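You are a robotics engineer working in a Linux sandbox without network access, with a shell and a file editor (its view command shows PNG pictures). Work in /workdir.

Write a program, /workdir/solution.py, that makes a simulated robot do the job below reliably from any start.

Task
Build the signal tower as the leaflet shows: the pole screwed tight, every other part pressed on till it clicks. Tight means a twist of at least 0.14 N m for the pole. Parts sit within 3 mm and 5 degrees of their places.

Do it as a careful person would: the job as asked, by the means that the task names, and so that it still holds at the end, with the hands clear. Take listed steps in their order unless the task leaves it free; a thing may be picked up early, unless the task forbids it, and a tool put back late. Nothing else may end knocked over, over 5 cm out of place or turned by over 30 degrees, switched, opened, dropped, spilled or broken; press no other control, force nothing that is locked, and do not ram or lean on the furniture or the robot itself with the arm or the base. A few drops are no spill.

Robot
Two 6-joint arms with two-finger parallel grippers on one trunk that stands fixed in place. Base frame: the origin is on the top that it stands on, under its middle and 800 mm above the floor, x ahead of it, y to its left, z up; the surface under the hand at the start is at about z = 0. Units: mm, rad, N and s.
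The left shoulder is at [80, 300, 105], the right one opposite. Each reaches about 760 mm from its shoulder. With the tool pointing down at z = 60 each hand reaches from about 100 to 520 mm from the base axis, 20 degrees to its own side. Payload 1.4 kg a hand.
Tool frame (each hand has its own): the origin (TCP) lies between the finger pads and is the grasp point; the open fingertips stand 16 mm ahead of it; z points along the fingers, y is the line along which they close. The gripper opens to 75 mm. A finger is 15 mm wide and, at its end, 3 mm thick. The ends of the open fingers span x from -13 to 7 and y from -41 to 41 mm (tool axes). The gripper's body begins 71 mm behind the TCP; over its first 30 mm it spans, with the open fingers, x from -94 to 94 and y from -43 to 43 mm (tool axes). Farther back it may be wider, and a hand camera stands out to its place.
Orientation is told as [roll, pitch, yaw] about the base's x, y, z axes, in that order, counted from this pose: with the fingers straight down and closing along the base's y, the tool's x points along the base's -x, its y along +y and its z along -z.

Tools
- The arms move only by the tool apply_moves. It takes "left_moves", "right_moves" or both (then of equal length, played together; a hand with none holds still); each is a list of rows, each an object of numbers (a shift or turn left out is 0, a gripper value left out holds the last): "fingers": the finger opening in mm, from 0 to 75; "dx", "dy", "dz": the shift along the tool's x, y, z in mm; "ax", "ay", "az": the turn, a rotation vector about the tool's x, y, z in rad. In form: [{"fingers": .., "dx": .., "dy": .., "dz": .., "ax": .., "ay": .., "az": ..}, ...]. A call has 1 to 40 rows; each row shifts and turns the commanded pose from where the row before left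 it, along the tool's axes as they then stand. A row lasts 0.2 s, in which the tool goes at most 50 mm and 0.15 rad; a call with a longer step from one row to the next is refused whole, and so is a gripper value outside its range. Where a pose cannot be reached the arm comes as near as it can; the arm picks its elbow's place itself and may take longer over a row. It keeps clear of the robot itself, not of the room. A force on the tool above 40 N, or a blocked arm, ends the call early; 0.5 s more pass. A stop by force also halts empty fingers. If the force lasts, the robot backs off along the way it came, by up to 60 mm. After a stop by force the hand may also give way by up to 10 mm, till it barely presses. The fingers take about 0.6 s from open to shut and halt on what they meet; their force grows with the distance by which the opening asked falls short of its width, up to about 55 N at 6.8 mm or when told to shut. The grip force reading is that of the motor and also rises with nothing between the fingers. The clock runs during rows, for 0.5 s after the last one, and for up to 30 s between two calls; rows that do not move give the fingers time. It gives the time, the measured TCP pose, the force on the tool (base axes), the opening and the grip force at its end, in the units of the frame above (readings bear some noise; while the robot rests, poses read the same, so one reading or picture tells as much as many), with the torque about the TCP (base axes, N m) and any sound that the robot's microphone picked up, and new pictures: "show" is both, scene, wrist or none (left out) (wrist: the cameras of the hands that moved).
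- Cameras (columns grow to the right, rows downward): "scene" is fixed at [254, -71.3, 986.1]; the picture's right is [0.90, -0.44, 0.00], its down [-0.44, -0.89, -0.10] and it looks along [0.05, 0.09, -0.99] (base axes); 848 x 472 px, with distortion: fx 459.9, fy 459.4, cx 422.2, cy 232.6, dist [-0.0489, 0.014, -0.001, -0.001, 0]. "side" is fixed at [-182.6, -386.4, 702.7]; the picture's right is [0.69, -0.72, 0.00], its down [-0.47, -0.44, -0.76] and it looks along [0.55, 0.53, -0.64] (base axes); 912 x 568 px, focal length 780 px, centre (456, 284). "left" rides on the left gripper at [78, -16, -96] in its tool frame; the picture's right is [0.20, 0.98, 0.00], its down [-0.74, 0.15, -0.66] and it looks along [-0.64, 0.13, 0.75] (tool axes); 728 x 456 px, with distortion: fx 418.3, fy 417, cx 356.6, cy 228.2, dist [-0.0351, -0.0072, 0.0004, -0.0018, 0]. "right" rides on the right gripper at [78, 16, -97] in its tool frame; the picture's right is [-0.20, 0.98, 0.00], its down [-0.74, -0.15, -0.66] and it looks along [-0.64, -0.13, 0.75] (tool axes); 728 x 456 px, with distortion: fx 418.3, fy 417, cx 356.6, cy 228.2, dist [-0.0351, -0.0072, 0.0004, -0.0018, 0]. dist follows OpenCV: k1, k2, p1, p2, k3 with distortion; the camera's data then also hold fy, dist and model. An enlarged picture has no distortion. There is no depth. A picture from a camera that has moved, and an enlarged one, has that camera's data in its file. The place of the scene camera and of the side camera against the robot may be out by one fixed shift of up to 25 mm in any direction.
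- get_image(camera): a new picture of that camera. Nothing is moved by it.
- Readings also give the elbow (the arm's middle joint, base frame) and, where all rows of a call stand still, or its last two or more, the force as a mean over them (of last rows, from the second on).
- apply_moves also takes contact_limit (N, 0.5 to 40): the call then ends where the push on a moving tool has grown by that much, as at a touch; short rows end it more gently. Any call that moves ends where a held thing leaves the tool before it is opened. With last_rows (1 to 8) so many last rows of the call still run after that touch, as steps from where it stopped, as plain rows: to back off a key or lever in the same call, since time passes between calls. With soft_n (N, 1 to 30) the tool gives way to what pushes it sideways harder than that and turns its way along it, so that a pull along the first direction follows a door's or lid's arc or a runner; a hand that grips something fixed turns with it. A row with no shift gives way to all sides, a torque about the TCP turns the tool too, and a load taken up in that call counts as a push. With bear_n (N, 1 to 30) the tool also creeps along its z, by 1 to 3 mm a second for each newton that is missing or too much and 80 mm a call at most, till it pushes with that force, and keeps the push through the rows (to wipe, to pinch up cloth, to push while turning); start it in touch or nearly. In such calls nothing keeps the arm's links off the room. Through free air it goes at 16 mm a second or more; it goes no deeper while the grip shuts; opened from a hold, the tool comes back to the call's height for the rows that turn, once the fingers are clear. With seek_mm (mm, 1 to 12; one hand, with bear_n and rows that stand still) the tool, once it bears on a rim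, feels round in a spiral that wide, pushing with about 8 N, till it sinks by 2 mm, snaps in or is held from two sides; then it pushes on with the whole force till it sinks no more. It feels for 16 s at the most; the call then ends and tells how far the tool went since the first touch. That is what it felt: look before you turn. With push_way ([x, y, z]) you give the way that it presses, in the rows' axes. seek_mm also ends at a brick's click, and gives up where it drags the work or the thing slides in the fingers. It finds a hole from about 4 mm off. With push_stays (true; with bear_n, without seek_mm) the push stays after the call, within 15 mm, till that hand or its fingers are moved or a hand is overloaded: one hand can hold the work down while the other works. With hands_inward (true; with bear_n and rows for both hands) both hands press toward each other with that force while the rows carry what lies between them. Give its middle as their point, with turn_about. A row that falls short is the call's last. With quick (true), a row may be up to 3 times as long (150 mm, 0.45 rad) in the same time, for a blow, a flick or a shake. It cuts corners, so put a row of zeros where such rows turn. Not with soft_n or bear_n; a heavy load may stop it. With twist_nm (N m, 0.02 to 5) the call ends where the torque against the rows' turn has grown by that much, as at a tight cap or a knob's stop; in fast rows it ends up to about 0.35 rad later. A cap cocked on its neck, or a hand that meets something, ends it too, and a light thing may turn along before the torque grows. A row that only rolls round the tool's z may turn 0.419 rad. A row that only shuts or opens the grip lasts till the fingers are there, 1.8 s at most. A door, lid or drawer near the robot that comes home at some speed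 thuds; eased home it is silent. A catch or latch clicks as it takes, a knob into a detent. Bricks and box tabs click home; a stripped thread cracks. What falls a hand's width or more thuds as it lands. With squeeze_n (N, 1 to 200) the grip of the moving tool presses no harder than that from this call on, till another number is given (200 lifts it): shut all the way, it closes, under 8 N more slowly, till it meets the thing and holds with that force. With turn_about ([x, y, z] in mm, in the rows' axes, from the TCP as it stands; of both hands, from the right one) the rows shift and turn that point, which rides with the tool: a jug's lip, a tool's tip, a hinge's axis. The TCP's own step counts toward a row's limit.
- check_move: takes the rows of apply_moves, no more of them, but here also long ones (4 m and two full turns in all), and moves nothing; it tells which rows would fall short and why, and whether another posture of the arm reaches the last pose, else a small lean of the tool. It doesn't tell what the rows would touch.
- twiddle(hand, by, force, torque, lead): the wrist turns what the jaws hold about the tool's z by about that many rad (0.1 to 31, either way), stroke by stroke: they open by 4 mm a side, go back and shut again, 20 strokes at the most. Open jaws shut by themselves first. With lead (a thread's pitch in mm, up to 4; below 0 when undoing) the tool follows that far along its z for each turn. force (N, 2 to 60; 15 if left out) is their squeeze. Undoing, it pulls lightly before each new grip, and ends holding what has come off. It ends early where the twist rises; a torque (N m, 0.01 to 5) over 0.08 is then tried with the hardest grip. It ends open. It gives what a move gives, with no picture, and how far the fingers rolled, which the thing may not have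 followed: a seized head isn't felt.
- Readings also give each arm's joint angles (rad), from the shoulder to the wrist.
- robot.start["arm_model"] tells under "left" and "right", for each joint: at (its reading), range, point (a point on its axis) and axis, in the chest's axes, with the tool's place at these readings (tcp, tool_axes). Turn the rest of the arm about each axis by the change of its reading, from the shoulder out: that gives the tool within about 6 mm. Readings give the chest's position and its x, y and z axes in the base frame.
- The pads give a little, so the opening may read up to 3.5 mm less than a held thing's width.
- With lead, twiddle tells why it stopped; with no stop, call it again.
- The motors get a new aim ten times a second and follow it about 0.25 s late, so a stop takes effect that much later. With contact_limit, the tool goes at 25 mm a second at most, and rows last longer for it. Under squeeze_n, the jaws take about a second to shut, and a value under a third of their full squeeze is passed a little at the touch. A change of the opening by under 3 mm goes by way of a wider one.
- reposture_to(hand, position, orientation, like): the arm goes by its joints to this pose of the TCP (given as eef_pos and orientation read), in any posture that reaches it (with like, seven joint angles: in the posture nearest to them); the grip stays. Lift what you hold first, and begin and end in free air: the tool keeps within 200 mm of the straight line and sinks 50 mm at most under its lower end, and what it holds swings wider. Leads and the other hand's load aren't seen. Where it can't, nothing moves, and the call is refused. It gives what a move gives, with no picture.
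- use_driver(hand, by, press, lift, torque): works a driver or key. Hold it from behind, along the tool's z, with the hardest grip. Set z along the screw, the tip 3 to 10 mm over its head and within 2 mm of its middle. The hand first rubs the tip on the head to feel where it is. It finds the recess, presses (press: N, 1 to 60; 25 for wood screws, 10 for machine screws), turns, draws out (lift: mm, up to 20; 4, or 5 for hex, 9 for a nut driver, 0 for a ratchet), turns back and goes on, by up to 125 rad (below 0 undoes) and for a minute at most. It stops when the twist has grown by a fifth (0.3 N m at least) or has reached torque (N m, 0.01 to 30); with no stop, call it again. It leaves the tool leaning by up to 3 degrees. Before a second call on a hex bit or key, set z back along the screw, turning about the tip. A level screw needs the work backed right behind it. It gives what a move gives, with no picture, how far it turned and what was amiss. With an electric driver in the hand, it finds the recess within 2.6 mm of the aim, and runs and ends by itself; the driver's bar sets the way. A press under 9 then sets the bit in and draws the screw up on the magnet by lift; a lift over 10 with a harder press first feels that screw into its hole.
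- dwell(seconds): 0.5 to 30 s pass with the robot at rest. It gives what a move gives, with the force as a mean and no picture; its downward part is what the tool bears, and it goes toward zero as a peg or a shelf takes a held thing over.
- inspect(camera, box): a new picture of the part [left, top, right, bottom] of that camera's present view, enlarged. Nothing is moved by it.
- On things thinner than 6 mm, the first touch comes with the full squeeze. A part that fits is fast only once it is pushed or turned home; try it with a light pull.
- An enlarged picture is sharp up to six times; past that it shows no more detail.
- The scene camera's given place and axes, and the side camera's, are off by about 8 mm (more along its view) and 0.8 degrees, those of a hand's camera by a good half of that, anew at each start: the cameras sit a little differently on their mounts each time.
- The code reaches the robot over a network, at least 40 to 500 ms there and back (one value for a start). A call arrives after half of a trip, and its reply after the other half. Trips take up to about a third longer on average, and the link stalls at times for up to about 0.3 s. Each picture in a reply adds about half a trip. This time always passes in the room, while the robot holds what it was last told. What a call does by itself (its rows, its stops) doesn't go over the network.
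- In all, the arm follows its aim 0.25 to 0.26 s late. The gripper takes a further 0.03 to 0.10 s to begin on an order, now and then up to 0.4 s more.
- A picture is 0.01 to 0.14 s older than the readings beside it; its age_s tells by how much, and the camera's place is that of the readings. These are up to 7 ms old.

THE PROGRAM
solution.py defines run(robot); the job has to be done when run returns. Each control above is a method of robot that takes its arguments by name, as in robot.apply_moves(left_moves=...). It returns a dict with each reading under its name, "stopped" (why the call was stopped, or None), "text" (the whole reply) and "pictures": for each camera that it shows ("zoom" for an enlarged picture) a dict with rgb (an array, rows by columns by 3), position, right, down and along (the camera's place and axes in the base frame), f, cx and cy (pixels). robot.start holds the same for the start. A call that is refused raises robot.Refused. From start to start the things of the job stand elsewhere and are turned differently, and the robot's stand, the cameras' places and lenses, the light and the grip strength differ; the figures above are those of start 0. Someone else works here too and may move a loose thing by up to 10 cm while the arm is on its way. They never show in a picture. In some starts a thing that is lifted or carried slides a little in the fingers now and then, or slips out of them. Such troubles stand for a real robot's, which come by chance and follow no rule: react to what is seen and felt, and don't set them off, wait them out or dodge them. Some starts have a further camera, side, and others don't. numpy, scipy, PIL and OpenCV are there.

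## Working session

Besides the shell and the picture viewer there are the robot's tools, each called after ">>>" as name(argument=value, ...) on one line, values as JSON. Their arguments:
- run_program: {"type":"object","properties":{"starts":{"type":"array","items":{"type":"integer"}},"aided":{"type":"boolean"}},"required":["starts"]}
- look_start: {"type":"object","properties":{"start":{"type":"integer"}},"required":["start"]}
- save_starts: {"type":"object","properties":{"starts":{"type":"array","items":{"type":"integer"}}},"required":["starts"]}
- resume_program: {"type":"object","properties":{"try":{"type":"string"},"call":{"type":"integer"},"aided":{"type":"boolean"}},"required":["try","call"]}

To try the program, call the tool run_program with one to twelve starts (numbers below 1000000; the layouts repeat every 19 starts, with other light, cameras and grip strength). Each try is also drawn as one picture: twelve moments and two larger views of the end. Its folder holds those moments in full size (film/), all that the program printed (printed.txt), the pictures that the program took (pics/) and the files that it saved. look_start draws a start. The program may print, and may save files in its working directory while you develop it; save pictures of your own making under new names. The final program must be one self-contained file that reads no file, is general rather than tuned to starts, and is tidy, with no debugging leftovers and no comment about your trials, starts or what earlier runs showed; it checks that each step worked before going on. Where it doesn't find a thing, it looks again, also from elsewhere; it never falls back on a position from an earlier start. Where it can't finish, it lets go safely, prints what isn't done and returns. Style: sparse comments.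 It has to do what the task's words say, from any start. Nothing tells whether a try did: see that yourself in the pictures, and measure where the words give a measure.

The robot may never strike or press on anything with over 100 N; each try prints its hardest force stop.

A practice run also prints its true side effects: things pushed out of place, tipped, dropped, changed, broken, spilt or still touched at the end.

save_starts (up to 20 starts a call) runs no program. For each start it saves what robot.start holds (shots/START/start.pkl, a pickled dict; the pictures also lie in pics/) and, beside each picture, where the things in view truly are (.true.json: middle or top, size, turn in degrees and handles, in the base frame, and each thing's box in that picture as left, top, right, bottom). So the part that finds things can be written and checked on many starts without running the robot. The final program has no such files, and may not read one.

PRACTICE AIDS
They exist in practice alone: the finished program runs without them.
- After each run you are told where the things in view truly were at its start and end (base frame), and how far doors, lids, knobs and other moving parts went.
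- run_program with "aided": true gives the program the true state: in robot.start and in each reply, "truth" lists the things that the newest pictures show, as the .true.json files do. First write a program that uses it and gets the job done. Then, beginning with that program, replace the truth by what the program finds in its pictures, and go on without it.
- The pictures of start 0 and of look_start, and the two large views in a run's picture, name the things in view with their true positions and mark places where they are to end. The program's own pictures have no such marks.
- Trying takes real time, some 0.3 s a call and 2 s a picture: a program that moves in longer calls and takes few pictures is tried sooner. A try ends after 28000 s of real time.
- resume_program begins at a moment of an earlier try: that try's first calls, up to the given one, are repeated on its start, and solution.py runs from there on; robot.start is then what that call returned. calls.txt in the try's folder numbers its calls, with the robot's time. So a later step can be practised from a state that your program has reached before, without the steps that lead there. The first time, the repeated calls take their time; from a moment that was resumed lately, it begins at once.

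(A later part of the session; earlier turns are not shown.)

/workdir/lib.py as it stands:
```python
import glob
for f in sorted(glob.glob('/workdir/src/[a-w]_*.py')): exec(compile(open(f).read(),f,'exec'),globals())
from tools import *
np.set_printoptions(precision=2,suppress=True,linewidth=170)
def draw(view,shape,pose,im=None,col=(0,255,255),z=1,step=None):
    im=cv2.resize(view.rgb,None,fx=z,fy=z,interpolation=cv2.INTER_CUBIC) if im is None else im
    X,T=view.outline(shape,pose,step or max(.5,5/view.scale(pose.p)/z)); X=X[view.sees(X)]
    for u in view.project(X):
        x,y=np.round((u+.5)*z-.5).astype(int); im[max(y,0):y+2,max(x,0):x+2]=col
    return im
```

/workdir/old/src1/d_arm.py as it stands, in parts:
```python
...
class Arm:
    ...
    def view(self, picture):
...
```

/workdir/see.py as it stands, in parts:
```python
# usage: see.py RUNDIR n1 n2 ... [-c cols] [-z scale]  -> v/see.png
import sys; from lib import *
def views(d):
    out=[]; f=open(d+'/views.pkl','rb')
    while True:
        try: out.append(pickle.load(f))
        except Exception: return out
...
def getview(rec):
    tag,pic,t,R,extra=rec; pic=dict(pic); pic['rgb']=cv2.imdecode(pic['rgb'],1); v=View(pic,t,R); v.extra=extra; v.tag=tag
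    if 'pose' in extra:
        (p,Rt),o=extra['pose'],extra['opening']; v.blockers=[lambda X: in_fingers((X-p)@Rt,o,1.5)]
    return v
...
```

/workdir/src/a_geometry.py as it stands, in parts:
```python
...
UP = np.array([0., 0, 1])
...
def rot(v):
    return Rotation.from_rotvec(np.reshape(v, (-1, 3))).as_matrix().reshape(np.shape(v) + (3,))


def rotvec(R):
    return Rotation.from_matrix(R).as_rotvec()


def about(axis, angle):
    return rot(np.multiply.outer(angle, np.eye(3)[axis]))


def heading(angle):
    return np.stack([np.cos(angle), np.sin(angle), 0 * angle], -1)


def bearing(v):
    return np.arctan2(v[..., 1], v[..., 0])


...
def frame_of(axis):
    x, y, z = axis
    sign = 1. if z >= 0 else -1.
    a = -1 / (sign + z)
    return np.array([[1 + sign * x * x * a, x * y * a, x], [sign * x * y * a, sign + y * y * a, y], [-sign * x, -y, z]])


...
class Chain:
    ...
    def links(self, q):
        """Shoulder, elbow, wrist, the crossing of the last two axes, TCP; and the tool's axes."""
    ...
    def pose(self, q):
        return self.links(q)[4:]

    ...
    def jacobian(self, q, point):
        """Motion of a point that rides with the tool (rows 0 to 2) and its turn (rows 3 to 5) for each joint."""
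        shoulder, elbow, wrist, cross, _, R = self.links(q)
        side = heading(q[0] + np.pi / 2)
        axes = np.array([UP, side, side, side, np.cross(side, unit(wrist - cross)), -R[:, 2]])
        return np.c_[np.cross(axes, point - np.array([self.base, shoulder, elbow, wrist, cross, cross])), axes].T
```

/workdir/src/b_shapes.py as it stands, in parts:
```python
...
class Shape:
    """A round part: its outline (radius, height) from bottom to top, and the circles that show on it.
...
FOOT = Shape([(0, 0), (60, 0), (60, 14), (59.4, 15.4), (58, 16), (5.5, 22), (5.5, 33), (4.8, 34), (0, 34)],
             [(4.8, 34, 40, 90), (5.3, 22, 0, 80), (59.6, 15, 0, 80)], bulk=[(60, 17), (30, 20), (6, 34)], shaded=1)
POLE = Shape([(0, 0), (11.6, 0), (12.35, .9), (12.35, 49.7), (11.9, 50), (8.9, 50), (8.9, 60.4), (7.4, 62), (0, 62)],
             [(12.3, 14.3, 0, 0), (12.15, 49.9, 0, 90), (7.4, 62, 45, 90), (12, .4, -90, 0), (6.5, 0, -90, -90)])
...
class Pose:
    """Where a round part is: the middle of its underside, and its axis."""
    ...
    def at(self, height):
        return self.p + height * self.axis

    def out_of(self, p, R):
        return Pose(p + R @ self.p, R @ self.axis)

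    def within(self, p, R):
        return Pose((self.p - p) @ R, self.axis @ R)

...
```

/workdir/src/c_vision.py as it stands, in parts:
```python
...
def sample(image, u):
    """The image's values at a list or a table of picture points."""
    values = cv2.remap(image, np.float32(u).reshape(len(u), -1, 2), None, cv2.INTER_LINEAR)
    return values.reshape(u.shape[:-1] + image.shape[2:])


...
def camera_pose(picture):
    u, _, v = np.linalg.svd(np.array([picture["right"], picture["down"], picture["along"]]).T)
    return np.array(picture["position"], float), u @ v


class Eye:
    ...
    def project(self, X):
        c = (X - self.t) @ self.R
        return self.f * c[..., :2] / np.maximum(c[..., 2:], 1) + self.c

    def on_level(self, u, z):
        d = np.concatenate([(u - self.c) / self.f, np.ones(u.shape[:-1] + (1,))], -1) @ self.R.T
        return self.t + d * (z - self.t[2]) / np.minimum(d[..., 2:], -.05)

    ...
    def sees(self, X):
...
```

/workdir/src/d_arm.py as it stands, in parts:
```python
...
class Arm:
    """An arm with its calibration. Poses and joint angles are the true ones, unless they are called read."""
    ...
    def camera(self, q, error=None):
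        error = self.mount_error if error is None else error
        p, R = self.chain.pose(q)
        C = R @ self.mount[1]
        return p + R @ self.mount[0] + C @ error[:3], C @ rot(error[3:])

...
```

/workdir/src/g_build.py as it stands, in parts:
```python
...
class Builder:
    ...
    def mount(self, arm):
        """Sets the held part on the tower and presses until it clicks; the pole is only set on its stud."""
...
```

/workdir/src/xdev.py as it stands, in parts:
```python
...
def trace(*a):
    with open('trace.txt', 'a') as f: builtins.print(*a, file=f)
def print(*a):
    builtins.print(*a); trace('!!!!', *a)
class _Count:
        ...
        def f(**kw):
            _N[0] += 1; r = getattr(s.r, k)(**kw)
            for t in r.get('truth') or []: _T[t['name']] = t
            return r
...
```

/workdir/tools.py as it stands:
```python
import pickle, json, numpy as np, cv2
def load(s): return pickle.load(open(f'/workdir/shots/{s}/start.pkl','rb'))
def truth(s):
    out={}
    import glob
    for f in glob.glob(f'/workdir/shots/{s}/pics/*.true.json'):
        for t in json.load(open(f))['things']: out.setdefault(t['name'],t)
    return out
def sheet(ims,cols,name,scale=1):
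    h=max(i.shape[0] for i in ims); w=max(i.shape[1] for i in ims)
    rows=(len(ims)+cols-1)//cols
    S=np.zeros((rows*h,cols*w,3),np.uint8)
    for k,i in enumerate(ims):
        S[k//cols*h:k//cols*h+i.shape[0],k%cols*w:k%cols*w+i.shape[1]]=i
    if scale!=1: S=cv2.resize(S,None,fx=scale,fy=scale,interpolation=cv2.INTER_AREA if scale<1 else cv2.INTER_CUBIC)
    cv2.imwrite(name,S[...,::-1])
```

```bash
cd /workdir; export OMP_NUM_THREADS=1 OPENBLAS_NUM_THREADS=1; cat > an31.py <<'E'
from lib import *
D=pickle.load(open('cal2.pkl','rb'))
class Fake:
    def __init__(s,st): s.start=st
for d,(s,rows,f0,f1) in D.items():
    rb=Fake(load(s)); arms={n:Arm(rb,n) for n in ('left','right')}
    F=np.array([*f0[:2],0])
    print(d)
    for name,arm in arms.items():
        R_=[r for r in rows if r['arm']==name]
        def res(x):
            return np.array([np.r_[(P:=Pose(r['seen'].p*[1,1,1+x[12]],r['seen'].axis).out_of(*arm.camera(r['read']+x[:6],x[6:12]))).p-F,np.degrees(P.axis[:2])] for r in R_])
        def m(x): return np.r_[(res(x)/[.8,.8,.8,.3,.3]).ravel(),x[:6]/.04,x[6:12]/[3,3,6,.008,.008,.008],x[12]/.02]
        x=least_squares(m,np.zeros(13),loss='soft_l1',f_scale=1.5,x_scale='jac').x
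        print(' ',name,np.degrees(x[:6]).round(1),x[6:9].round(1),np.degrees(x[9:12]).round(1),x[12].round(3),'rms',np.sqrt((res(x)**2).mean(0)).round(1))
        if s in (4,6,8,9):
          for r,e in zip(R_,res(x)): print('     ',r['n'],np.degrees(r['read']).round().astype(int),e.round(1),round(r['share'],2),round(r['like'],2))
E
python an31.py
```

```text
runs/018_start0
  left [ 1.1  0.  -0.2  0.8 -2.1  0.7] [3.9 0.6 0.1] [-0.1  0.1 -0.1] -0.015 rms [0.8 0.6 0.6 0.8 0.3]
  right [-0.   0.3  0.3 -0.  -0.5  1.2] [ 1.  -2.1  5.6] [-0.2  0.  -0.1] -0.005 rms [0.9 0.8 0.1 0.1 0.3]
runs/019_start1
  left [ 1.6 -1.2  2.  -0.7 -1.8  0.3] [-4.   1.8 -3.4] [-0.3 -0.   0.2] -0.03 rms [1.2 1.6 2.1 1.3 0.8]
  right [-0.1  0.4 -0.1  0.3 -1.3  0. ] [ 4.  -0.1  7.4] [-0.1  0.1 -0.1] -0.014 rms [1.4 1.7 0.9 0.8 1.2]
runs/019_start10
  left [-0.2  0.3 -0.7  1.4  2.2 -1.9] [ 0.8 -3.4  6.2] [ 0.5 -0.1 -0. ] 0.017 rms [1.5 0.4 0.9 0.4 0.2]
  right [-0.4  0.1  0.5 -0.1 -0.4  0.1] [  4.1   1.5 -10.5] [-0.6  0.4  0.1] 0.005 rms [0.9 0.7 0.4 0.3 0.4]
runs/019_start2
  left [ 0.8  0.4 -0.4  1.7 -0.6  1.8] [-1.9  0.4  5. ] [0.1 0.1 0.1] 0.0 rms [1.  0.5 0.4 0.4 0.3]
  right [-0.2 -0.1  0.6  0.3 -1.2 -1.4] [-2.8  1.1 -5.1] [-0.1 -0.1  0.1] -0.009 rms [0.9 0.6 0.2 0.2 0.3]
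runs/019_start3
  left [ 0.6  0.3  1.  -0.8 -1.6 -0.4] [-4.7 -1.  -6.6] [-0.2  0.   0.3] -0.02 rms [1.3 0.6 0.8 0.6 0.4]
  right [ 0.1  0.1  0.6 -0.6 -1.3  1.3] [-5.5  0.3 -3.2] [-0.5 -0.1  0.1] -0.005 rms [0.7 1.1 0.9 0.5 0.3]
runs/019_start4
  left [ 1.4  0.1 -0.8  1.2 -1.2 -0.7] [ 2.  -6.   3.5] [-0.4 -0.1 -0.2] -0.005 rms [1.6 0.5 0.4 0.4 0.4]
      2 [ 27 -12 136  61 -56  14] [-0.   0.4 -0.2 -0.  -0.7] 0.79 0.88
      4 [ -3  21  92  79 -28  59] [-3.8  0.   0.1  0.6  0.6] 0.93 0.95
      6 [ -5 -14 128  47 -25  66] [1.  0.1 0.1 0.3 0.1] 0.76 0.89
      8 [-31   1 106  62   0   1] [-0.   0.2 -0.3  0.1 -0. ] 0.77 0.88
      10 [-58 -24 124  62  25 -63] [ 0.3 -0.4  0.7  0.4 -0. ] 0.84 0.9
      12 [   6    1  106   78  -34 -111] [-1.4  0.8  0.3 -0.3  0.5] 0.71 0.84
      14 [-77 -20 111  82  29  71] [ 0.4 -0.6 -0.5  0.3  0.5] 0.75 0.85
  right [-0.2 -0.2  1.1 -1.5  0.2 -0.6] [2.1 4.9 1.4] [-0.  -0.3 -0.3] -0.023 rms [2.5 1.3 2.4 1.  0.5]
      16 [ 13  26  96  67  68 -12] [-0.3  0.4  1.1  0.5 -0.4] 0.84 0.88
      18 [ 46  17  86  54  20 -12] [1.1 1.2 0.6 0.6 0.1] 0.77 0.86
      20 [ 38 -29 146   9  31 -77] [ 0.9 -1.5 -3.2  0.4  0.2] 0.78 0.86
      22 [  69   33   57   74  -18 -102] [-6.3  1.7  3.8 -2.5  1.3] 0.7 0.72
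      24 [ 76 -25 139  20 -28  76] [ 1.1 -0.4 -3.4 -0.   0.3] 0.78 0.87
      26 [ 41  -1 122  20  25 103] [ 0.5  0.7 -0.6 -0.3 -0.3] 0.85 0.85
      28 [ 69  47  43  81 -16  79] [ 0.5  2.2  0.8  0.7 -0.2] 0.83 0.79
runs/019_start5
  left [-0.8 -0.8 -0.3  0.5  3.6 -4.3] [ 0.5 -0.6 -0.1] [ 0.2 -0.1  0.1] -0.015 rms [1.5 2.2 0.6 1.1 0.7]
  right [ 0.6  3.6 -2.9  2.  -1.1  1.2] [-2.7  6.6 -8.2] [1.1 1.2 1.4] -0.01 rms [ 2.7 11.4  4.6  1.   1.2]
runs/019_start6
  left [-1.7 -0.7  1.8 -4.1  1.2 -2. ] [ 1.   4.3 -0.5] [-0.1  0.2  0.2] -0.031 rms [2.3 2.6 2.1 1.3 0.9]
      2 [ -9 -13 116  82 -50  21] [-0.4  0.2 -1.3  0.4 -0.4] 0.8 0.92
      4 [-46  -6 106  67 -20 -17] [ 0.7 -2.   0.2  0.4 -0.1] 0.78 0.89
      6 [-64 -20 133  32   0   0] [ 0.2 -0.1 -0.8 -0.4  1. ] 0.59 0.66
      8 [-90 -24 111  76  26 -41] [ 3.2  1.5 -1.3  0.6 -0.7] 0.79 0.9
      10 [ -45   23   85   81  -29 -111] [-0.9 -0.7  0.1  0.   0.4] 0.67 0.88
      12 [-39  28  81  81 -28  62] [4.7 0.  0.8 0.3 1.1] 0.96 0.97
      14 [-71  18  86  75  15  98] [-1.9 -6.2  5.2 -3.2 -1.5] 0.61 0.66
  right [-0.9  0.2  0.3  1.6 -2.7 -0.9] [ 2.7 -5.5 -6.2] [ 0.2 -0.1 -0.3] 0.0 rms [2.7 1.4 1.8 1.3 1. ]
      16 [ 10 -12 130  62  50 -28] [ 0.  -0.  -0.3  0.1  0.2] 0.84 0.91
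      18 [ 36 -14 129  47  25 -67] [ 1.4  0.   0.4  0.8 -0.2] 0.74 0.85
      20 [ 63 -28 125  57  -1 -48] [-6.4 -2.7  4.4 -3.3 -2.4] 0.64 0.68
      22 [ 74  14  93  74 -15   8] [-0.  -1.4 -1.2  0.7  0.4] 0.77 0.88
      24 [ 47   5 103  65  16  13] [ 0.8  0.3 -0.4  0.2 -0.1] 0.83 0.89
      26 [ 85 -24 124  62 -24  65] [-0.   2.3  0.4 -0.  -0.1] 0.79 0.93
      28 [ 23   2 107  77  34 111] [-2.7 -0.5 -0.6 -0.3 -0.7] 0.7 0.83
runs/019_start7
  left [-0.4  0.1  0.3 -0.8  1.9  1.9] [-0.6 -0.7 -8.8] [-0.9  0.1  0.1] -0.012 rms [1.  0.6 0.5 0.4 0.5]
  right [-1.2  0.2  0.5  1.1  0.8  1.1] [ 4.7 -1.  -2.9] [-0.3 -0.1 -0.5] -0.007 rms [0.8 0.8 0.3 0.3 0.3]
runs/019_start8
  left [ 0.5  1.4 -1.9  3.5  3.5 -3.9] [ 1.9 -6.3 -1.2] [-0.1  0.2  0.3] 0.033 rms [1.4 2.5 2.2 0.3 0.4]
      2 [  5 -12 136  62 -56  15] [-0.5  1.7 -0.2 -0.4 -0.6] 0.82 0.9
      4 [-39   4 105  64 -17 -13] [-2.6  1.  -2.1  0.1 -0.1] 0.8 0.91
      6 [-81 -21 123  62  25  28] [-0.4 -3.4  3.2  0.2  0.3] 0.75 0.85
      8 [-47 -23 131  44  -2  85] [ 2.3 -0.1  2.9  0.5  0.5] 0.78 0.74
      10 [-62   9  97  73  15  99] [-0.6  2.2 -1.4  0.5  0.1] 0.88 0.8
      12 [-69  10  98  73  15 -72] [-0.8  4.7 -2.   0.4  0.4] 0.9 0.91
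      14 [-58 -25 134  44   3 -85] [ 0.7 -0.6  2.3 -0.  -0.3] 0.76 0.87
  right [-1.9  0.3  0.4  1.3  2.7  2.9] [  1.6   4.2 -10. ] [-0.5  0.3  0. ] -0.002 rms [0.9 0.8 0.2 0.1 0.4]
      16 [ -1 -12 134  69  62  -5] [-1.9  0.6  0.2  0.1 -0.1] 0.77 0.89
      18 [45  1 99 65 20 14] [-0.1  0.7 -0.5 -0.1 -0. ] 0.78 0.91
      20 [ 74  26  77  78 -15  75] [-0.1 -1.   0.1  0.3 -0.1] 0.81 0.89
      22 [ 20 -20 118  64  33 107] [ 0.9 -0.1  0.1  0.  -0.2] 0.72 0.9
      24 [ 59 -25 131  40   1  91] [-0.2  0.7  0.3  0.   0.7] 0.79 0.88
      26 [ 37 -25 136  34  30 -70] [ 1.3 -1.6  0.1 -0.1  0.4] 0.83 0.9
      28 [  75   17   78   78  -17 -104] [-0.1  0.1 -0.1  0.1 -0.4] 0.77 0.9
runs/019_start9
  left [-2.5 -2.1  3.5 -6.4  1.2 -1.8] [-1.4  4.1 -2.4] [0.  0.3 0.5] -0.045 rms [1.3 3.6 2.2 1.5 1.1]
      2 [  7 -14 125  79 -56   9] [ 0.  -0.8 -0.   0.1 -0.3] 0.82 0.9
      4 [-40   4 106  55 -19 -13] [ 0.8 -2.8  1.   0.4  0.2] 0.82 0.87
      6 [-82 -24 112  74  25 -17] [ 0.   0.7 -4.4  0.9 -0.1] 0.82 0.89
      8 [-68  20  85  76  15 -75] [ 1.5 -0.4  1.   1.7  0.6] 0.92 0.91
      10 [ -15  -14  107   75  -28 -106] [-0.   0.1 -0.7 -0.3 -0.1] 0.67 0.88
      12 [-48 -21 136  30  -4  85] [ 1.   1.4 -2.7  0.8 -0.1] 0.77 0.91
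      14 [-72  26  79  82  29 111] [-2.7 -8.8  2.4 -3.4 -2.8] 0.48 0.6
  right [-1.2  0.4  1.2 -1.4  2.7  2.4] [ 0.9 -1.9  7.3] [-0.3  0.1 -0.1] -0.02 rms [1.  2.4 1.3 0.9 1.5]
      16 [ -6 -14 125  77  56 -12] [-0.7  0.9 -0.5  0.2 -0. ] 0.8 0.91
      18 [ 41   5 105  55  19  12] [-1.1 -5.9  2.7 -0.7 -4. ] 0.61 0.7
      20 [ 78 -23 130  47 -27  68] [-1.1  1.6 -0.7  0.5  0.8] 0.84 0.91
      22 [ 69  21  84  75 -16  74] [ 1.1  0.8  0.8  1.2 -0. ] 0.85 0.93
      24 [ 17 -14 107  74  28 105] [ 0.8 -0.6 -0.6  0.  -0.2] 0.75 0.88
      26 [ 48 -20 135  30   4 -85] [ 1.3 -0.1 -1.2  0.9 -0. ] 0.86 0.86
      28 [ 73  20  89  72 -31 -90] [0.9 1.1 1.1 1.7 0.2] 0.74 0.83
```

```bash
cd /workdir; export OMP_NUM_THREADS=1 OPENBLAS_NUM_THREADS=1; cat > an32.py <<'E'
from see import *
D=pickle.load(open('cal2.pkl','rb'))
ims=[]
for s,ns in ((6,(12,14,20)),(9,(14,18)),(4,(4,22)),(8,(6,12))):
    d=f'runs/019_start{s}'; V=views(d)
    for r in D[d][1]:
        if r['n'] in ns:
            v=getview(V[r['n']]); im=draw(v,FOOT,r['seen'].out_of(v.t,v.R)); cv2.putText(im,f"{s} {r['n']}",(4,18),0,.6,(255,0,255),2); ims.append(im[:,90:640])
sheet(ims,3,'v/see.png',1)
E
python an32.py
```

```text
(no output)
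```

View /workdir/v/see.png

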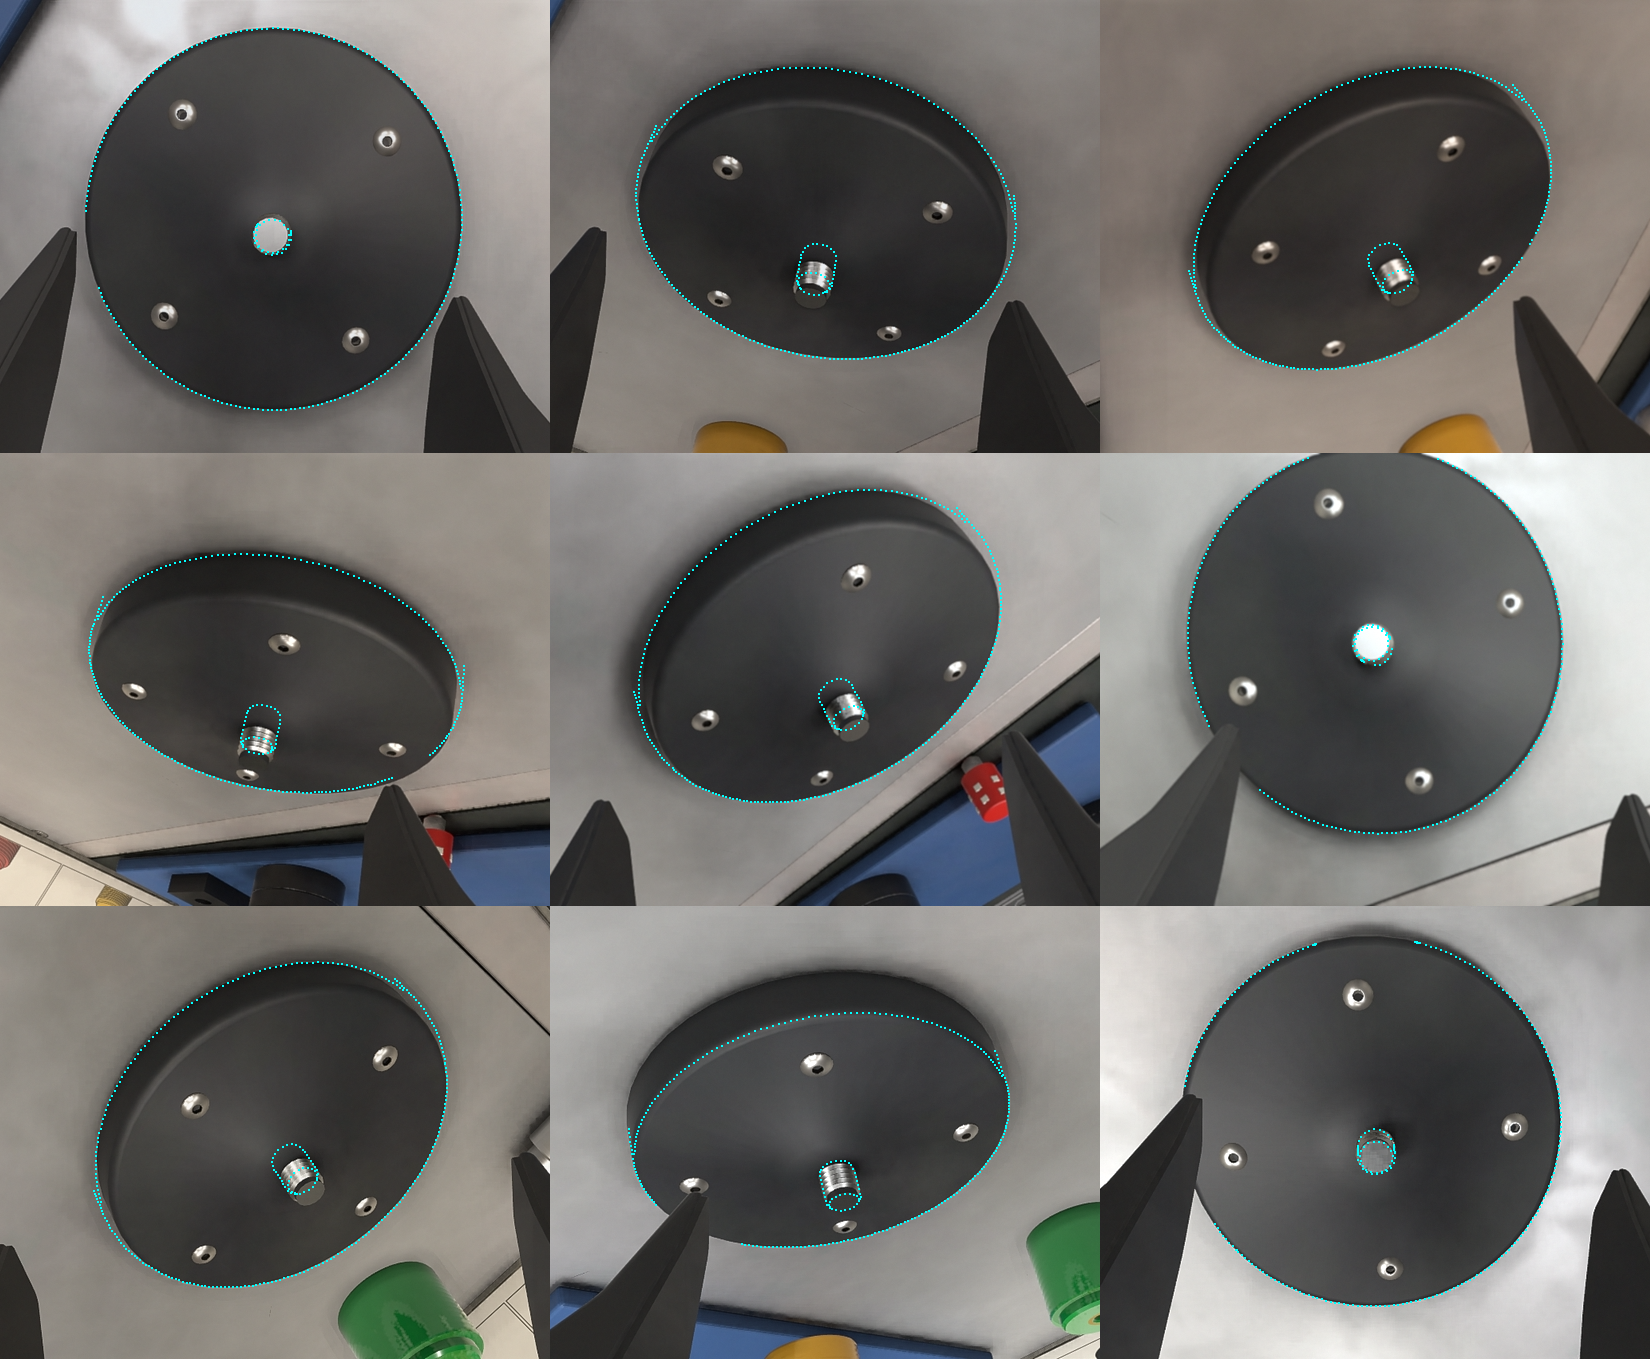

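```bash
cd /workdir; export OMP_NUM_THREADS=1 OPENBLAS_NUM_THREADS=1; cat > an33.py <<'E'
# screws of the foot as point features: measure foot geometry
from see import *
D=pickle.load(open('cal2.pkl','rb'))
ims=[]
for s,ns in ((6,(14,)),(9,(18,)),(8,(6,12)),(5,(2,4)),(2,(2,16)),(10,(4,20)),(3,(6,22))):
    d=f'runs/019_start{s}'; V=views(d)
    for r in D[d][1]:
        if r['n'] in ns:
            v=getview(V[r['n']]); P=r['seen'].out_of(v.t,v.R)
            g=cv2.GaussianBlur(v.rgb.mean(2),(0,0),2); m=np.zeros(g.shape,np.uint8)
            cv2.fillPoly(m,[np.int32(v.project(P.at(18)+53*heading(np.arange(0,6.28,.1))))],1); cv2.circle(m,tuple(np.int32(v.project(P.at(28)))),50,0,-1)
            y,x=np.unravel_index((g*m).argmax(),g.shape); x2,y2=np.int32(v.project(P.at(28)))
            a=cv2.resize(v.rgb[y-24:y+24,x-24:x+24],None,fx=5,fy=5,interpolation=cv2.INTER_CUBIC); b=cv2.resize(v.rgb[y2-40:y2+40,x2-40:x2+40],None,fx=3,fy=3,interpolation=cv2.INTER_CUBIC)
            ims.append(np.vstack([a,b]))
sheet(ims,6,'v/see.png',1)
E
python an33.py
```

```text
(no output)
```

View /workdir/v/see.png

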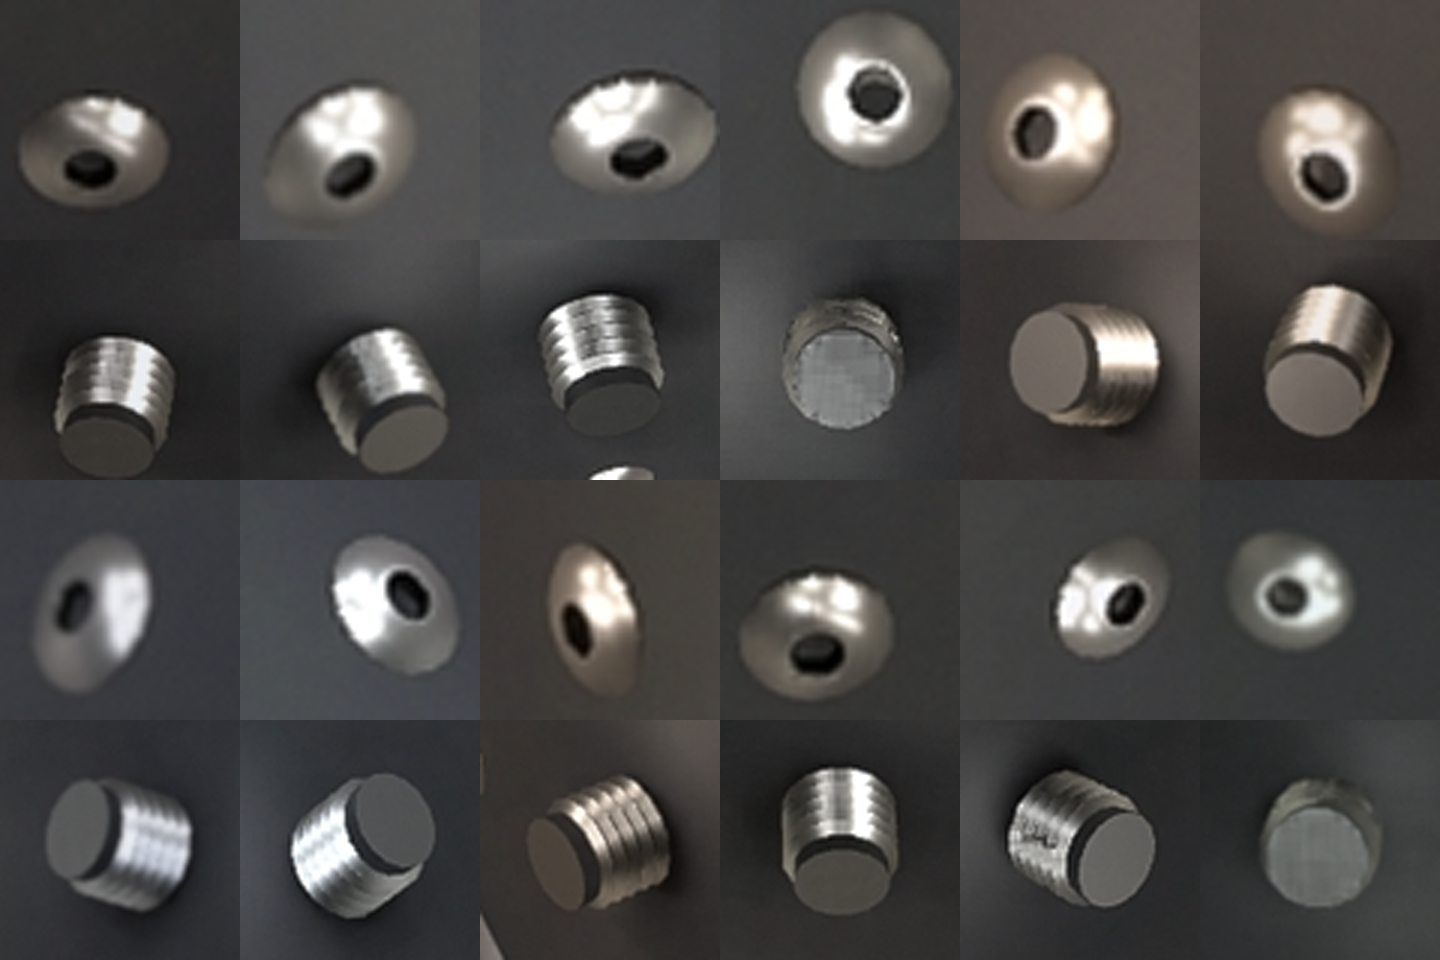

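```bash
cd /workdir; export OMP_NUM_THREADS=1 OPENBLAS_NUM_THREADS=1; cat >> src/c_vision.py <<'E'


def find_screws(view, foot):
    """Picture points of the dark sockets in the foot's bright screw heads."""
    x, y = np.meshgrid(*[np.arange(-58, 58, .25)] * 2)
    X = foot.at(SCREWS[0, 2]) + np.dstack([x, y]) @ frame_of(foot.axis)[:, :2].T
    flat = sample(view.tone.mean(2), view.project(X))
    ring = np.min([ndimage.shift(flat, 11 * way[:2], order=0) for way in heading(np.arange(0, 6.2, .52))], 0)
    depth = cv2.GaussianBlur(ring - flat, (0, 0), 2) * (abs(np.hypot(x, y) - 45) < 11)
    spots = []
    while len(spots) < 4 and depth.max() > .5:
        at = np.unravel_index(depth.argmax(), depth.shape)
        distance = np.hypot(x - x[at], y - y[at])
        dark = np.maximum(flat[at] + .8 * depth[at] - flat, 0) * (distance < 2.6)
        dark = np.minimum(dark, .5 * dark.max())
        spots.append(np.average(X, (0, 1), dark[..., None].repeat(3, 2)))
        depth[distance < 40] = 0
    spots = np.reshape(spots, (-1, 3))
    return view.project(spots[view.sees(spots)]) if len(spots) else np.zeros((0, 2))
E
python - <<'E'
s=open('/workdir/src/b_shapes.py').read()
s=s.replace('POLE = Shape(','SCREWS = 45 * heading(np.arange(4) * np.pi / 2) + 19.5 * UP\nPOLE = Shape(',1)
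open('/workdir/src/b_shapes.py','w').write(s)
E
cat > an34.py <<'E'
from see import *
D=pickle.load(open('cal2.pkl','rb'))
for d,(s,rows,f0,f1) in D.items():
    V=views(d); txt=[]
    for r in rows:
        v=getview(V[r['n']]); P=r['seen'].out_of(v.t,v.R); u=find_screws(v,P); r['rays']=(u-v.c)/v.f; r['f']=v.f[0]
        # pnp
        X=v.on_level(u,19.5)-P.p; a=bearing(X); yaw=np.angle(np.exp(4j*a).sum())/4; k=np.round((a-yaw)/(np.pi/2)).astype(int)%4
        def m(x): return np.r_[(v.project(P.p+x[:3]+SCREWS[k]@(rot(np.r_[x[3:5],0])@about(2,yaw+x[5])).T)-u).ravel(),x[:3]/100,x[3:]]
        o=least_squares(m,np.zeros(6)); r['k']=k; r['yaw']=yaw+o.x[5]; r['pnp']=Pose(P.p+o.x[:3],rot(np.r_[o.x[3:5],0])@UP).within(v.t,v.R); r['rms']=np.sqrt((o.fun[:-6]**2).sum()/max(1,2*len(u)-6))
        txt.append(f"{len(u)}:{r['rms']:.1f}")
    print(s,*txt)
pickle.dump(D,open('cal3.pkl','wb'))
E
python an34.py
```

```text
0 4:0.2 4:0.3 4:0.1 4:0.1 4:0.1 4:0.1 4:0.1 4:0.2 4:0.1 4:0.1 4:0.1 4:0.1 4:0.1 4:0.1
1 4:0.1 4:0.1 4:0.1 4:0.3 4:0.2 4:0.1 4:0.1 4:0.2 4:0.2 4:0.2 4:0.1 4:0.2 4:0.3 4:0.1
10 4:95.4 4:0.1 4:0.2 4:0.2 4:0.1 4:0.1 4:68.7 4:0.1 4:0.3 4:0.2 4:0.2 4:0.1 4:0.1 4:0.2
2 4:0.1 4:0.1 4:0.3 4:0.1 4:0.1 4:0.1 4:0.1 4:0.1 4:0.1 3:0.0 4:0.1 4:0.0 4:0.1 4:0.1
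3 4:0.1 4:0.3 4:0.3 4:0.0 4:0.1 4:0.1 4:0.3 4:0.2 4:0.2 4:0.1 4:0.2 4:0.1 4:0.3 4:0.1
4 4:0.1 4:0.3 4:0.3 4:0.3 4:0.1 3:0.0 4:0.1 4:0.1 4:0.2 4:0.1 4:0.4 4:0.2 4:0.1 2:0.0
5 4:0.2 4:0.3 4:0.1 3:0.0 4:0.2 4:0.1 4:0.2 4:0.4 4:0.1 3:0.0 2:0.0 4:0.2 4:0.3
6 4:0.3 4:0.1 4:0.1 4:0.2 4:0.1 4:0.4 4:0.1 4:0.3 4:0.1 4:0.1 4:0.2 4:0.0 4:0.2 3:0.0
7 4:0.1 3:0.0 3:0.0 4:0.1 4:0.7 4:0.1 4:0.3 4:0.1 4:0.2 4:0.0 4:0.5 4:0.2 4:0.3 4:0.1
8 4:0.4 4:0.5 3:0.0 3:0.0 3:0.0 4:0.4 4:0.1 4:100.0 4:0.2 4:0.2 4:104.8 4:0.0 4:0.2 4:0.2
9 4:0.3 4:0.6 4:0.3 3:0.2 4:0.0 3:0.0 3:0.0 4:0.2 4:0.3 4:0.2 4:0.1 4:0.0 4:0.1 3:0.0
```

```bash
cd /workdir; export OMP_NUM_THREADS=1 OPENBLAS_NUM_THREADS=1; cat > an35.py <<'E'
from lib import *
import sys
D=pickle.load(open('cal3.pkl','rb'))
class Fake:
    def __init__(s,st): s.start=st
data=[]
for d,(s,rows,f0,f1) in D.items():
    rb=Fake(load(s)); T=truth(s)['tower foot']
    for name in ('left','right'):
        arm=Arm(rb,name); R_=[r for r in rows if r['arm']==name and r['rms']<.6 and len(r['k'])==4 and len(set(r['k']))==4]
        data.append((s,name,arm,R_,np.array([*f0[:2],0]),np.radians(T.get('turn',T.get('turn_deg',0)) if 'yaw' not in T else T['yaw'])))
if __name__=='__main__':
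  print(T)
  for s,name,arm,R_,F,yaw in data:
    print(s,name,arm.chain.base,arm.mount[0].round(1),len(R_))
E
python an35.py; python - <<'E'
import pickle
st=pickle.load(open('/workdir/shots/8/start.pkl','rb'))
print(st['arm_model']['left'], st['chest position'], st['left_joint angles'], st['left_eef_pos'])
print({k:v for k,v in st['pictures']['left'].items() if k!='rgb'})
E
```

```text
{'name': 'tower foot', 'centre': [273.0, 16.0, 17.0], 'size': [120.0, 120.0, 34.0], 'yaw': -138.0, 'tilt': 0, 'foot_top_z': [0.0, 34.0], 'box': [392, 293, 473, 365]}
0 left [ 60.  300.  105.2] [ 78.3 -14.3 -95.5] 7
0 right [  60.  -300.   105.2] [ 78.   16.  -96.4] 7
1 left [ 60.  300.  104.9] [ 77.6 -17.7 -95.7] 7
1 right [  60.  -300.   104.9] [ 78.5  16.3 -96.2] 7
10 left [ 59.9 300.  105. ] [ 79.3 -16.8 -95.6] 5
10 right [  59.9 -300.   105. ] [ 78.   16.3 -96.4] 7
2 left [ 60.1 300.1 104.9] [ 77.5 -15.1 -96. ] 7
2 right [  60.1 -299.9  104.9] [ 78.5  16.2 -96.3] 6
3 left [ 59.8 300.2 105. ] [ 77.3 -15.6 -96. ] 7
3 right [  59.8 -299.8  105. ] [ 78.6  16.3 -96.3] 7
4 left [ 60.1 300.1 105. ] [ 79.9 -16.3 -95.6] 6
4 right [  60.1 -299.9  105. ] [ 78.3  15.9 -96.4] 6
5 left [ 59.9 299.9 105. ] [ 77.7 -17.1 -96.3] 5
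5 right [  59.9 -300.1  105. ] [ 77.2  16.2 -95.2] 5
6 left [ 60.1 300.  105. ] [ 78.9 -17.4 -95.7] 7
6 right [  60.1 -300.   105. ] [ 78.2  16.2 -96.7] 6
7 left [ 60.1 300.2 105.1] [ 79.2 -15.2 -95.8] 4
7 right [  60.1 -299.8  105.1] [ 78.4  16.4 -96.3] 7
8 left [ 59.9 300.1 105. ] [ 77.7 -15.4 -95.9] 4
8 right [  59.9 -299.9  105. ] [ 78.4  16.4 -96.2] 5
9 left [ 60.  300.  104.9] [ 76.6 -16.6 -95.8] 4
9 right [  60.  -300.   104.9] [ 78.2  16.5 -96.2] 6
{'at': [0.0082, 0.43214, 0.0, 1.33169, 1.38056, 1.56626, 0.00977], 'range': [[-2.58309, 3.01942], [-1.53589, 2.05949], [0.0, 0.0], [0.03491, 3.05433], [-1.53589, 1.53589], [0.03491, 3.10669], [-2.05949, 2.05949]], 'point': [[60.0, 300.0, -40.9], [80.0, 299.8, 0.0], [80.0, 299.8, 0.0], [190.6, 298.9, 239.8], [442.5, 296.8, 251.7], [481.8, 296.5, 177.6], [442.2, 296.7, 142.4]], 'axis': [[0.0, 0.0, -1.0], [0.0082, 1.0, 0.0], [0.0, 0.0, 0.0], [0.0082, 1.0, 0.0], [0.0082, 1.0, 0.0], [1.0, -0.0082, -0.0028], [0.0028, 0.0046, 1.0]], 'slides': [False, False, False, False, False, False, False], 'tcp': [397.8, 296.0, 11.5], 'tool_axes': [[-1.0, -0.0015, 0.0028], [-0.0015, 1.0, -0.0046], [-0.0028, -0.0046, -1.0]]} [-0.1, 0.1, 105.0] [0.009, 0.433, 0.0, 1.332, 1.381, 1.566, 0.01] [397.7, 296.1, 116.5]
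{'position': array([320.3, 281. , 212.7]), 'right': array([-0.2033,  0.9791, -0.0034]), 'down': array([0.7397, 0.1559, 0.6546]), 'along': array([ 0.6414,  0.1305, -0.7559]), 'f': 418.3, 'cx': 356.6, 'cy': 228.2, 'fy': 417.0, 'dist': array([-0.0351, -0.0072,  0.0004, -0.0018,  0.    ]), 'model': 'radial', 'age_s': 0.039}
```

```bash
cd /workdir; export OMP_NUM_THREADS=1 OPENBLAS_NUM_THREADS=1; cat > an36.py <<'E'
from see import *
import re
for d in sorted(glob.glob('runs/019_*')):
    V=views(d); P={int(m[1]):np.array(m[2].split(),float) for m in re.finditer(r'#(\d+) \d+s . \S+ \[(.*?)\]',open(d+'/trace.txt').read())}
    e={'left':[],'right':[]}
    for tag,pic,t,R,x in V:
        if tag.startswith('check_hold') and x['call']-1 in P: e[x['arm']].append((x['pose'][0]-P[x['call']-1])@x['pose'][1])
    print(d,{k:(np.mean(v,0).round(1),np.std(v,0).round(1),len(v)) for k,v in e.items() if v})
E
python an36.py
cat > an37.py <<'E'
from an35 import *
import sys
def model(arm,r,x,G):
    q=r['read']; dq=x[:6].copy()
    sh,el,wr,cr,p,R=arm.chain.links(q); out=heading(q[0])
    com=cr+R@np.array([10,0,70.]); J=arm.chain.jacobian(q,com)
    tau=-J[2]*G.get('m',0)/1000   # gravity torque of the hand
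    dq+=tau*G.get('c',np.zeros(6))
    dq+=G.get('b',np.zeros(6))*np.tanh(r['lag']/3)
    return arm.camera(q+dq,x[6:12])
def resid(arm,R_,F,yaw,x,G):
    o=[]
    for r in R_:
        t,C=model(arm,r,x,G); t=t+x[13:16]
        k=r['k']+int(np.round((r['yaw']-yaw)/(np.pi/2)))
        X=F+x[16:19]*[1,1,0]+(G.get('r',45)*heading(k*np.pi/2+yaw+x[19]))+G.get('z',19.5)*UP; c=(X-t)@C
        o.append(((c[:,:2]/c[:,2:]*(1+x[12])-r['rays'])*c[:,2:]))
    return np.array(o)
def fitone(arm,R_,F,yaw,G,base=.01,x0=None):
    def m(x):
        o=resid(arm,R_,F,yaw,x,G); mean=o.mean(1,keepdims=True)
        return np.r_[(mean/.7).ravel(),((o-mean)/.15).ravel(),x[:6]/.04,x[6:12]/[4,4,7,.008,.008,.008],x[12]/.02,x[13:16]/base,x[16:19]/.3,x[19]/.005]
    o=least_squares(m,np.zeros(20) if x0 is None else x0,x_scale='jac'); return o
if __name__=='__main__':
  for s,name,arm,R_,F,yaw in data:
    o=fitone(arm,R_,F,yaw,{}); x=o.x; e=resid(arm,R_,F,yaw,x,{}); o2=fitone(arm,R_,F,yaw,{},5.)
    print(s,name[0],len(R_),np.degrees(x[:6]).round(1),x[6:9].round(1),np.degrees(x[9:12]).round(1),x[12].round(3),'rms',np.sqrt((e.mean(1)**2).mean()).round(2),np.sqrt(((e-e.mean(1,keepdims=True))**2).mean()).round(2),'cost',round(o.cost),round(o2.cost),o2.x[13:16].round(1))
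E
python an37.py
```

```text
runs/019_start1 {'left': (array([-0.3,  0.8,  0.1]), array([0.4, 0.8, 0.2]), 8), 'right': (array([-0.2,  0.1, -0.1]), array([0., 0., 0.]), 1)}
runs/019_start10 {}
runs/019_start2 {'left': (array([ 0.7, -0.1,  0.3]), array([0.7, 0.4, 0.2]), 8), 'right': (array([-0.6, -0.4, -0.4]), array([0., 0., 0.]), 1)}
runs/019_start3 {'left': (array([0.5, 0.1, 0.5]), array([0.2, 0.8, 0.1]), 5), 'right': (array([-0.3,  0.1,  0.1]), array([0.2, 0.1, 0.1]), 4)}
runs/019_start4 {'left': (array([-0.6, -0.7, -0.8]), array([1.1, 1.2, 0.4]), 10)}
runs/019_start5 {'left': (array([ 0.5, -0.1,  0.3]), array([0.5, 0.1, 0.3]), 3)}
runs/019_start6 {'left': (array([-0.7,  0.1,  0. ]), array([0.4, 0.3, 0.2]), 4), 'right': (array([0. , 0.1, 0.4]), array([0.1, 0.3, 0.1]), 5)}
runs/019_start7 {'left': (array([ 0.2, -0.8, -0.8]), array([0.2, 0.7, 0.4]), 8), 'right': (array([ 0. ,  0.4, -0.1]), array([0., 0., 0.]), 1)}
runs/019_start8 {'left': (array([ 0. , -0.3, -0.1]), array([0.6, 0.4, 0.1]), 2)}
runs/019_start9 {}
0 l 7 [ 1.1 -0.  -0.3  0.8 -2.1  0.8] [ 3.5 -0.5  0.6] [-0.6  0.2 -0. ] -0.039 rms 0.84 0.21 cost 72 70 [-1.  -2.4  2.3]
0 r 7 [ 0.   0.4  0.2  0.  -0.5  1.3] [ 0.8 -0.8  3. ] [-0.2  0.  -0.1] -0.013 rms 0.87 0.12 cost 29 28 [0.3 0.2 2.1]
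1 l 7 [ 1.2 -0.6  1.6 -0.8 -1.7  0.3] [ -3.    0.8 -14.1] [-0.8 -0.1  0. ] -0.022 rms 1.23 0.16 cost 60 44 [-3.6  2.3 -5.3]
1 r 7 [ 0.   0.2  0.1  0.2 -1.4  0.2] [ 3.5 -0.8  2.4] [-0.5  0.1 -0. ] -0.015 rms 0.96 0.13 cost 37 36 [-1.2 -0.  -1.9]
10 l 5 [-0.3  0.3 -0.6  1.2  2.3 -1.9] [ 0.5 -1.7  6.6] [ 0.4 -0.   0.1] -0.002 rms 1.21 0.16 cost 39 25 [ 4.7 -4.  -3. ]
10 r 7 [-0.3  0.1  0.3  0.1 -0.5 -0.1] [ 5.5  2.4 -7.7] [-0.7  0.3  0. ] -0.021 rms 0.69 0.12 cost 31 30 [-1.2  2.5 -0.9]
2 l 7 [ 0.7  0.5 -0.5  1.7 -0.4  1.8] [-3.1  0.8  4.7] [-0.1  0.2  0.2] -0.017 rms 0.91 0.13 cost 38 32 [4.2 2.4 2. ]
2 r 6 [-0.2  0.1  0.3  0.5 -1.3 -1.4] [ -2.7   2.4 -11.2] [-0.2 -0.1  0.1] -0.009 rms 0.96 0.1 cost 26 18 [-0.8  2.7  4.8]
3 l 7 [ 0.5 -0.1  1.4 -1.2 -1.6 -0.1] [-5.2  0.9 -8.9] [0.  0.1 0.3] -0.027 rms 1.18 0.19 cost 70 57 [-4.7  1.9 -3.1]
3 r 7 [ 0.2  0.   0.6 -0.6 -1.4  0.9] [-6.   1.  -6.3] [-0.6 -0.   0.2] -0.01 rms 1.07 0.17 cost 60 54 [-3.5  3.   3.8]
4 l 6 [ 1.4  0.3 -0.8  1.3 -1.1 -0.9] [ 1.2 -4.1 -0.2] [-0.3 -0.1 -0.1] -0.013 rms 0.99 0.15 cost 38 31 [ 3.7  0.1 -2.7]
4 r 6 [ 0.2  0.1  0.7 -1.4 -0.2 -0.7] [ 1.2  2.  -3.2] [-0.8 -0.2 -0.1] -0.034 rms 1.25 0.18 cost 62 49 [-7.1 -0.2  0.6]
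5 l 5 [-1.4  0.5 -1.3  1.   4.  -4.4] [ -0.5  -2.4 -10. ] [-0.4 -0.   0.2] -0.002 rms 0.75 0.11 cost 25 17 [-0.5 -4.5 -2.9]
5 r 5 [-0.7  0.4  0.8 -0.4  0.1 -2. ] [  4.6  -3.4 -15. ] [-0.4  0.1  0. ] -0.023 rms 1.58 0.21 cost 71 54 [-4.7 -1.7 -9.9]
6 l 7 [-1.9 -0.8  1.7 -3.9  1.  -1.7] [ 1.5  1.2 -1.6] [-0.9  0.4  0.4] -0.045 rms 1.53 0.24 cost 127 82 [-12.7   0.5   1.1]
6 r 6 [-0.7  0.6 -0.1  2.  -3.  -0.2] [ 2.9 -5.5 -8. ] [-0.1 -0.1 -0.2] -0.013 rms 1.12 0.12 cost 36 27 [-1.   3.9 -7.5]
7 l 4 [-0.5 -0.2  0.  -0.3  2.   1.7] [ -0.7   3.  -13.6] [-0.2  0.2  0.1] -0.001 rms 0.82 0.13 cost 21 18 [-4.  -1.  -3.5]
7 r 7 [-1.   0.4  0.1  1.4  0.6  1.2] [ 5.1 -0.7 -4.3] [-0.5 -0.2 -0.4] -0.02 rms 0.88 0.13 cost 34 31 [ 1.3  0.2 -3.8]
8 l 4 [ 0.3  1.3 -2.1  3.7  3.9 -3.5] [ 3.5 -3.6  1.8] [ 0.3 -0.2 -0.1] 0.012 rms 1.98 0.16 cost 59 22 [ 6.9 -8.6 -2.7]
8 r 5 [-2.   0.2  0.3  1.5  2.8  3.3] [  2.5   5.7 -12.5] [-0.3  0.1 -0.2] -0.007 rms 0.62 0.1 cost 23 17 [ 6.5 -2.6  1.3]
9 l 4 [-2.8 -1.8  2.7 -5.9  1.6 -1.4] [ -1.4   2.3 -12.2] [-0.5  0.4  0.5] -0.035 rms 1.16 0.26 cost 91 33 [-22.1   0.6  -4.6]
9 r 6 [-1.1  0.4  1.3 -1.6  2.6  2.3] [ 2.2 -1.5  1.1] [-0.5 -0.1 -0.3] -0.019 rms 1.13 0.2 cost 72 45 [-10.1  -0.5   4.8]
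```

```bash
cd /workdir; export OMP_NUM_THREADS=1 OPENBLAS_NUM_THREADS=1; cat > an38.py <<'E'
from lib import *
class Fake:
    def __init__(s,st): s.start=st
for name in ('left','right'):
    A,B,Cc,E=[],[],[],[]
    for s in range(39):
        st=load(s); arm=Arm(Fake(st),name); j=np.array(st[name+'_joint angles'])
        t,C=camera_pose(st['pictures'][name])
        A.append(np.r_[arm.mount[0],1000*rotvec(arm.mount[1]@(A0 if s else (A0:=arm.mount[1])).T)])
        Cc.append(np.r_[arm.read,j[[0,1,3,4,5,6]]])
        m=st['arm_model'][name]; tcp=np.array(m['tcp'])+st['chest position']; Rm=np.array(m['tool_axes']).T
        B.append(np.r_[(t-tcp)@Rm,1000*rotvec(Rm.T@C@A0.T)]); E.append(np.r_[tcp-st[name+'_eef_pos'],1000*rotvec(Rm.T@arm.pose()[1])])
    Cc=np.array(Cc); dq=Cc[:,:6]-Cc[:,6:]*[-1,1,1,1,-1,1]
    print(name,'mount by eef',np.mean(A,0),np.std(A,0)); print('  by model',np.mean(B,0),np.std(B,0)); print('  model-eef',np.mean(E,0),np.std(E,0)); print('  q',1000*dq.mean(0),1000*dq.std(0), 1000*(Cc[:,:6]+Cc[:,6:]*[-1,1,1,1,-1,1]).std(0))
E
python an38.py
```

```text
left mount by eef [ 78.3  -16.33 -95.75   0.52   1.72   0.83] [0.94 1.11 0.22 0.93 1.01 1.07]
  by model [ 78.33 -16.36 -95.8    0.59   1.85   0.61] [0.99 1.11 0.2  0.81 0.89 0.83]
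  model-eef [ 0.04  0.02 -0.04  0.07  0.13 -0.22] [0.16 0.1  0.12 0.63 0.68 0.56]
  q [   0.25   -0.2    -0.54    0.68 1557.54    0.37] [0.69 0.99 1.52 1.06 3.24 0.87] [ 1.31  4.36 30.59 28.15  0.47  2.23]
right mount by eef [ 78.28  16.26 -96.27   0.75  -0.     0.53] [0.3  0.21 0.28 1.02 0.95 1.01]
  by model [ 78.24  16.21 -96.28   0.54   0.07   0.61] [0.29 0.17 0.25 0.81 0.86 0.87]
  model-eef [-0.03  0.03 -0.   -0.21  0.07  0.08] [0.13 0.11 0.13 0.49 0.62 0.51]
  q [  16.49    0.23   -0.43    0.24 1571.14  -18.74] [1.3  1.12 1.34 0.97 0.17 3.28] [0.68 2.91 2.6  8.33 2.67 0.92]
```

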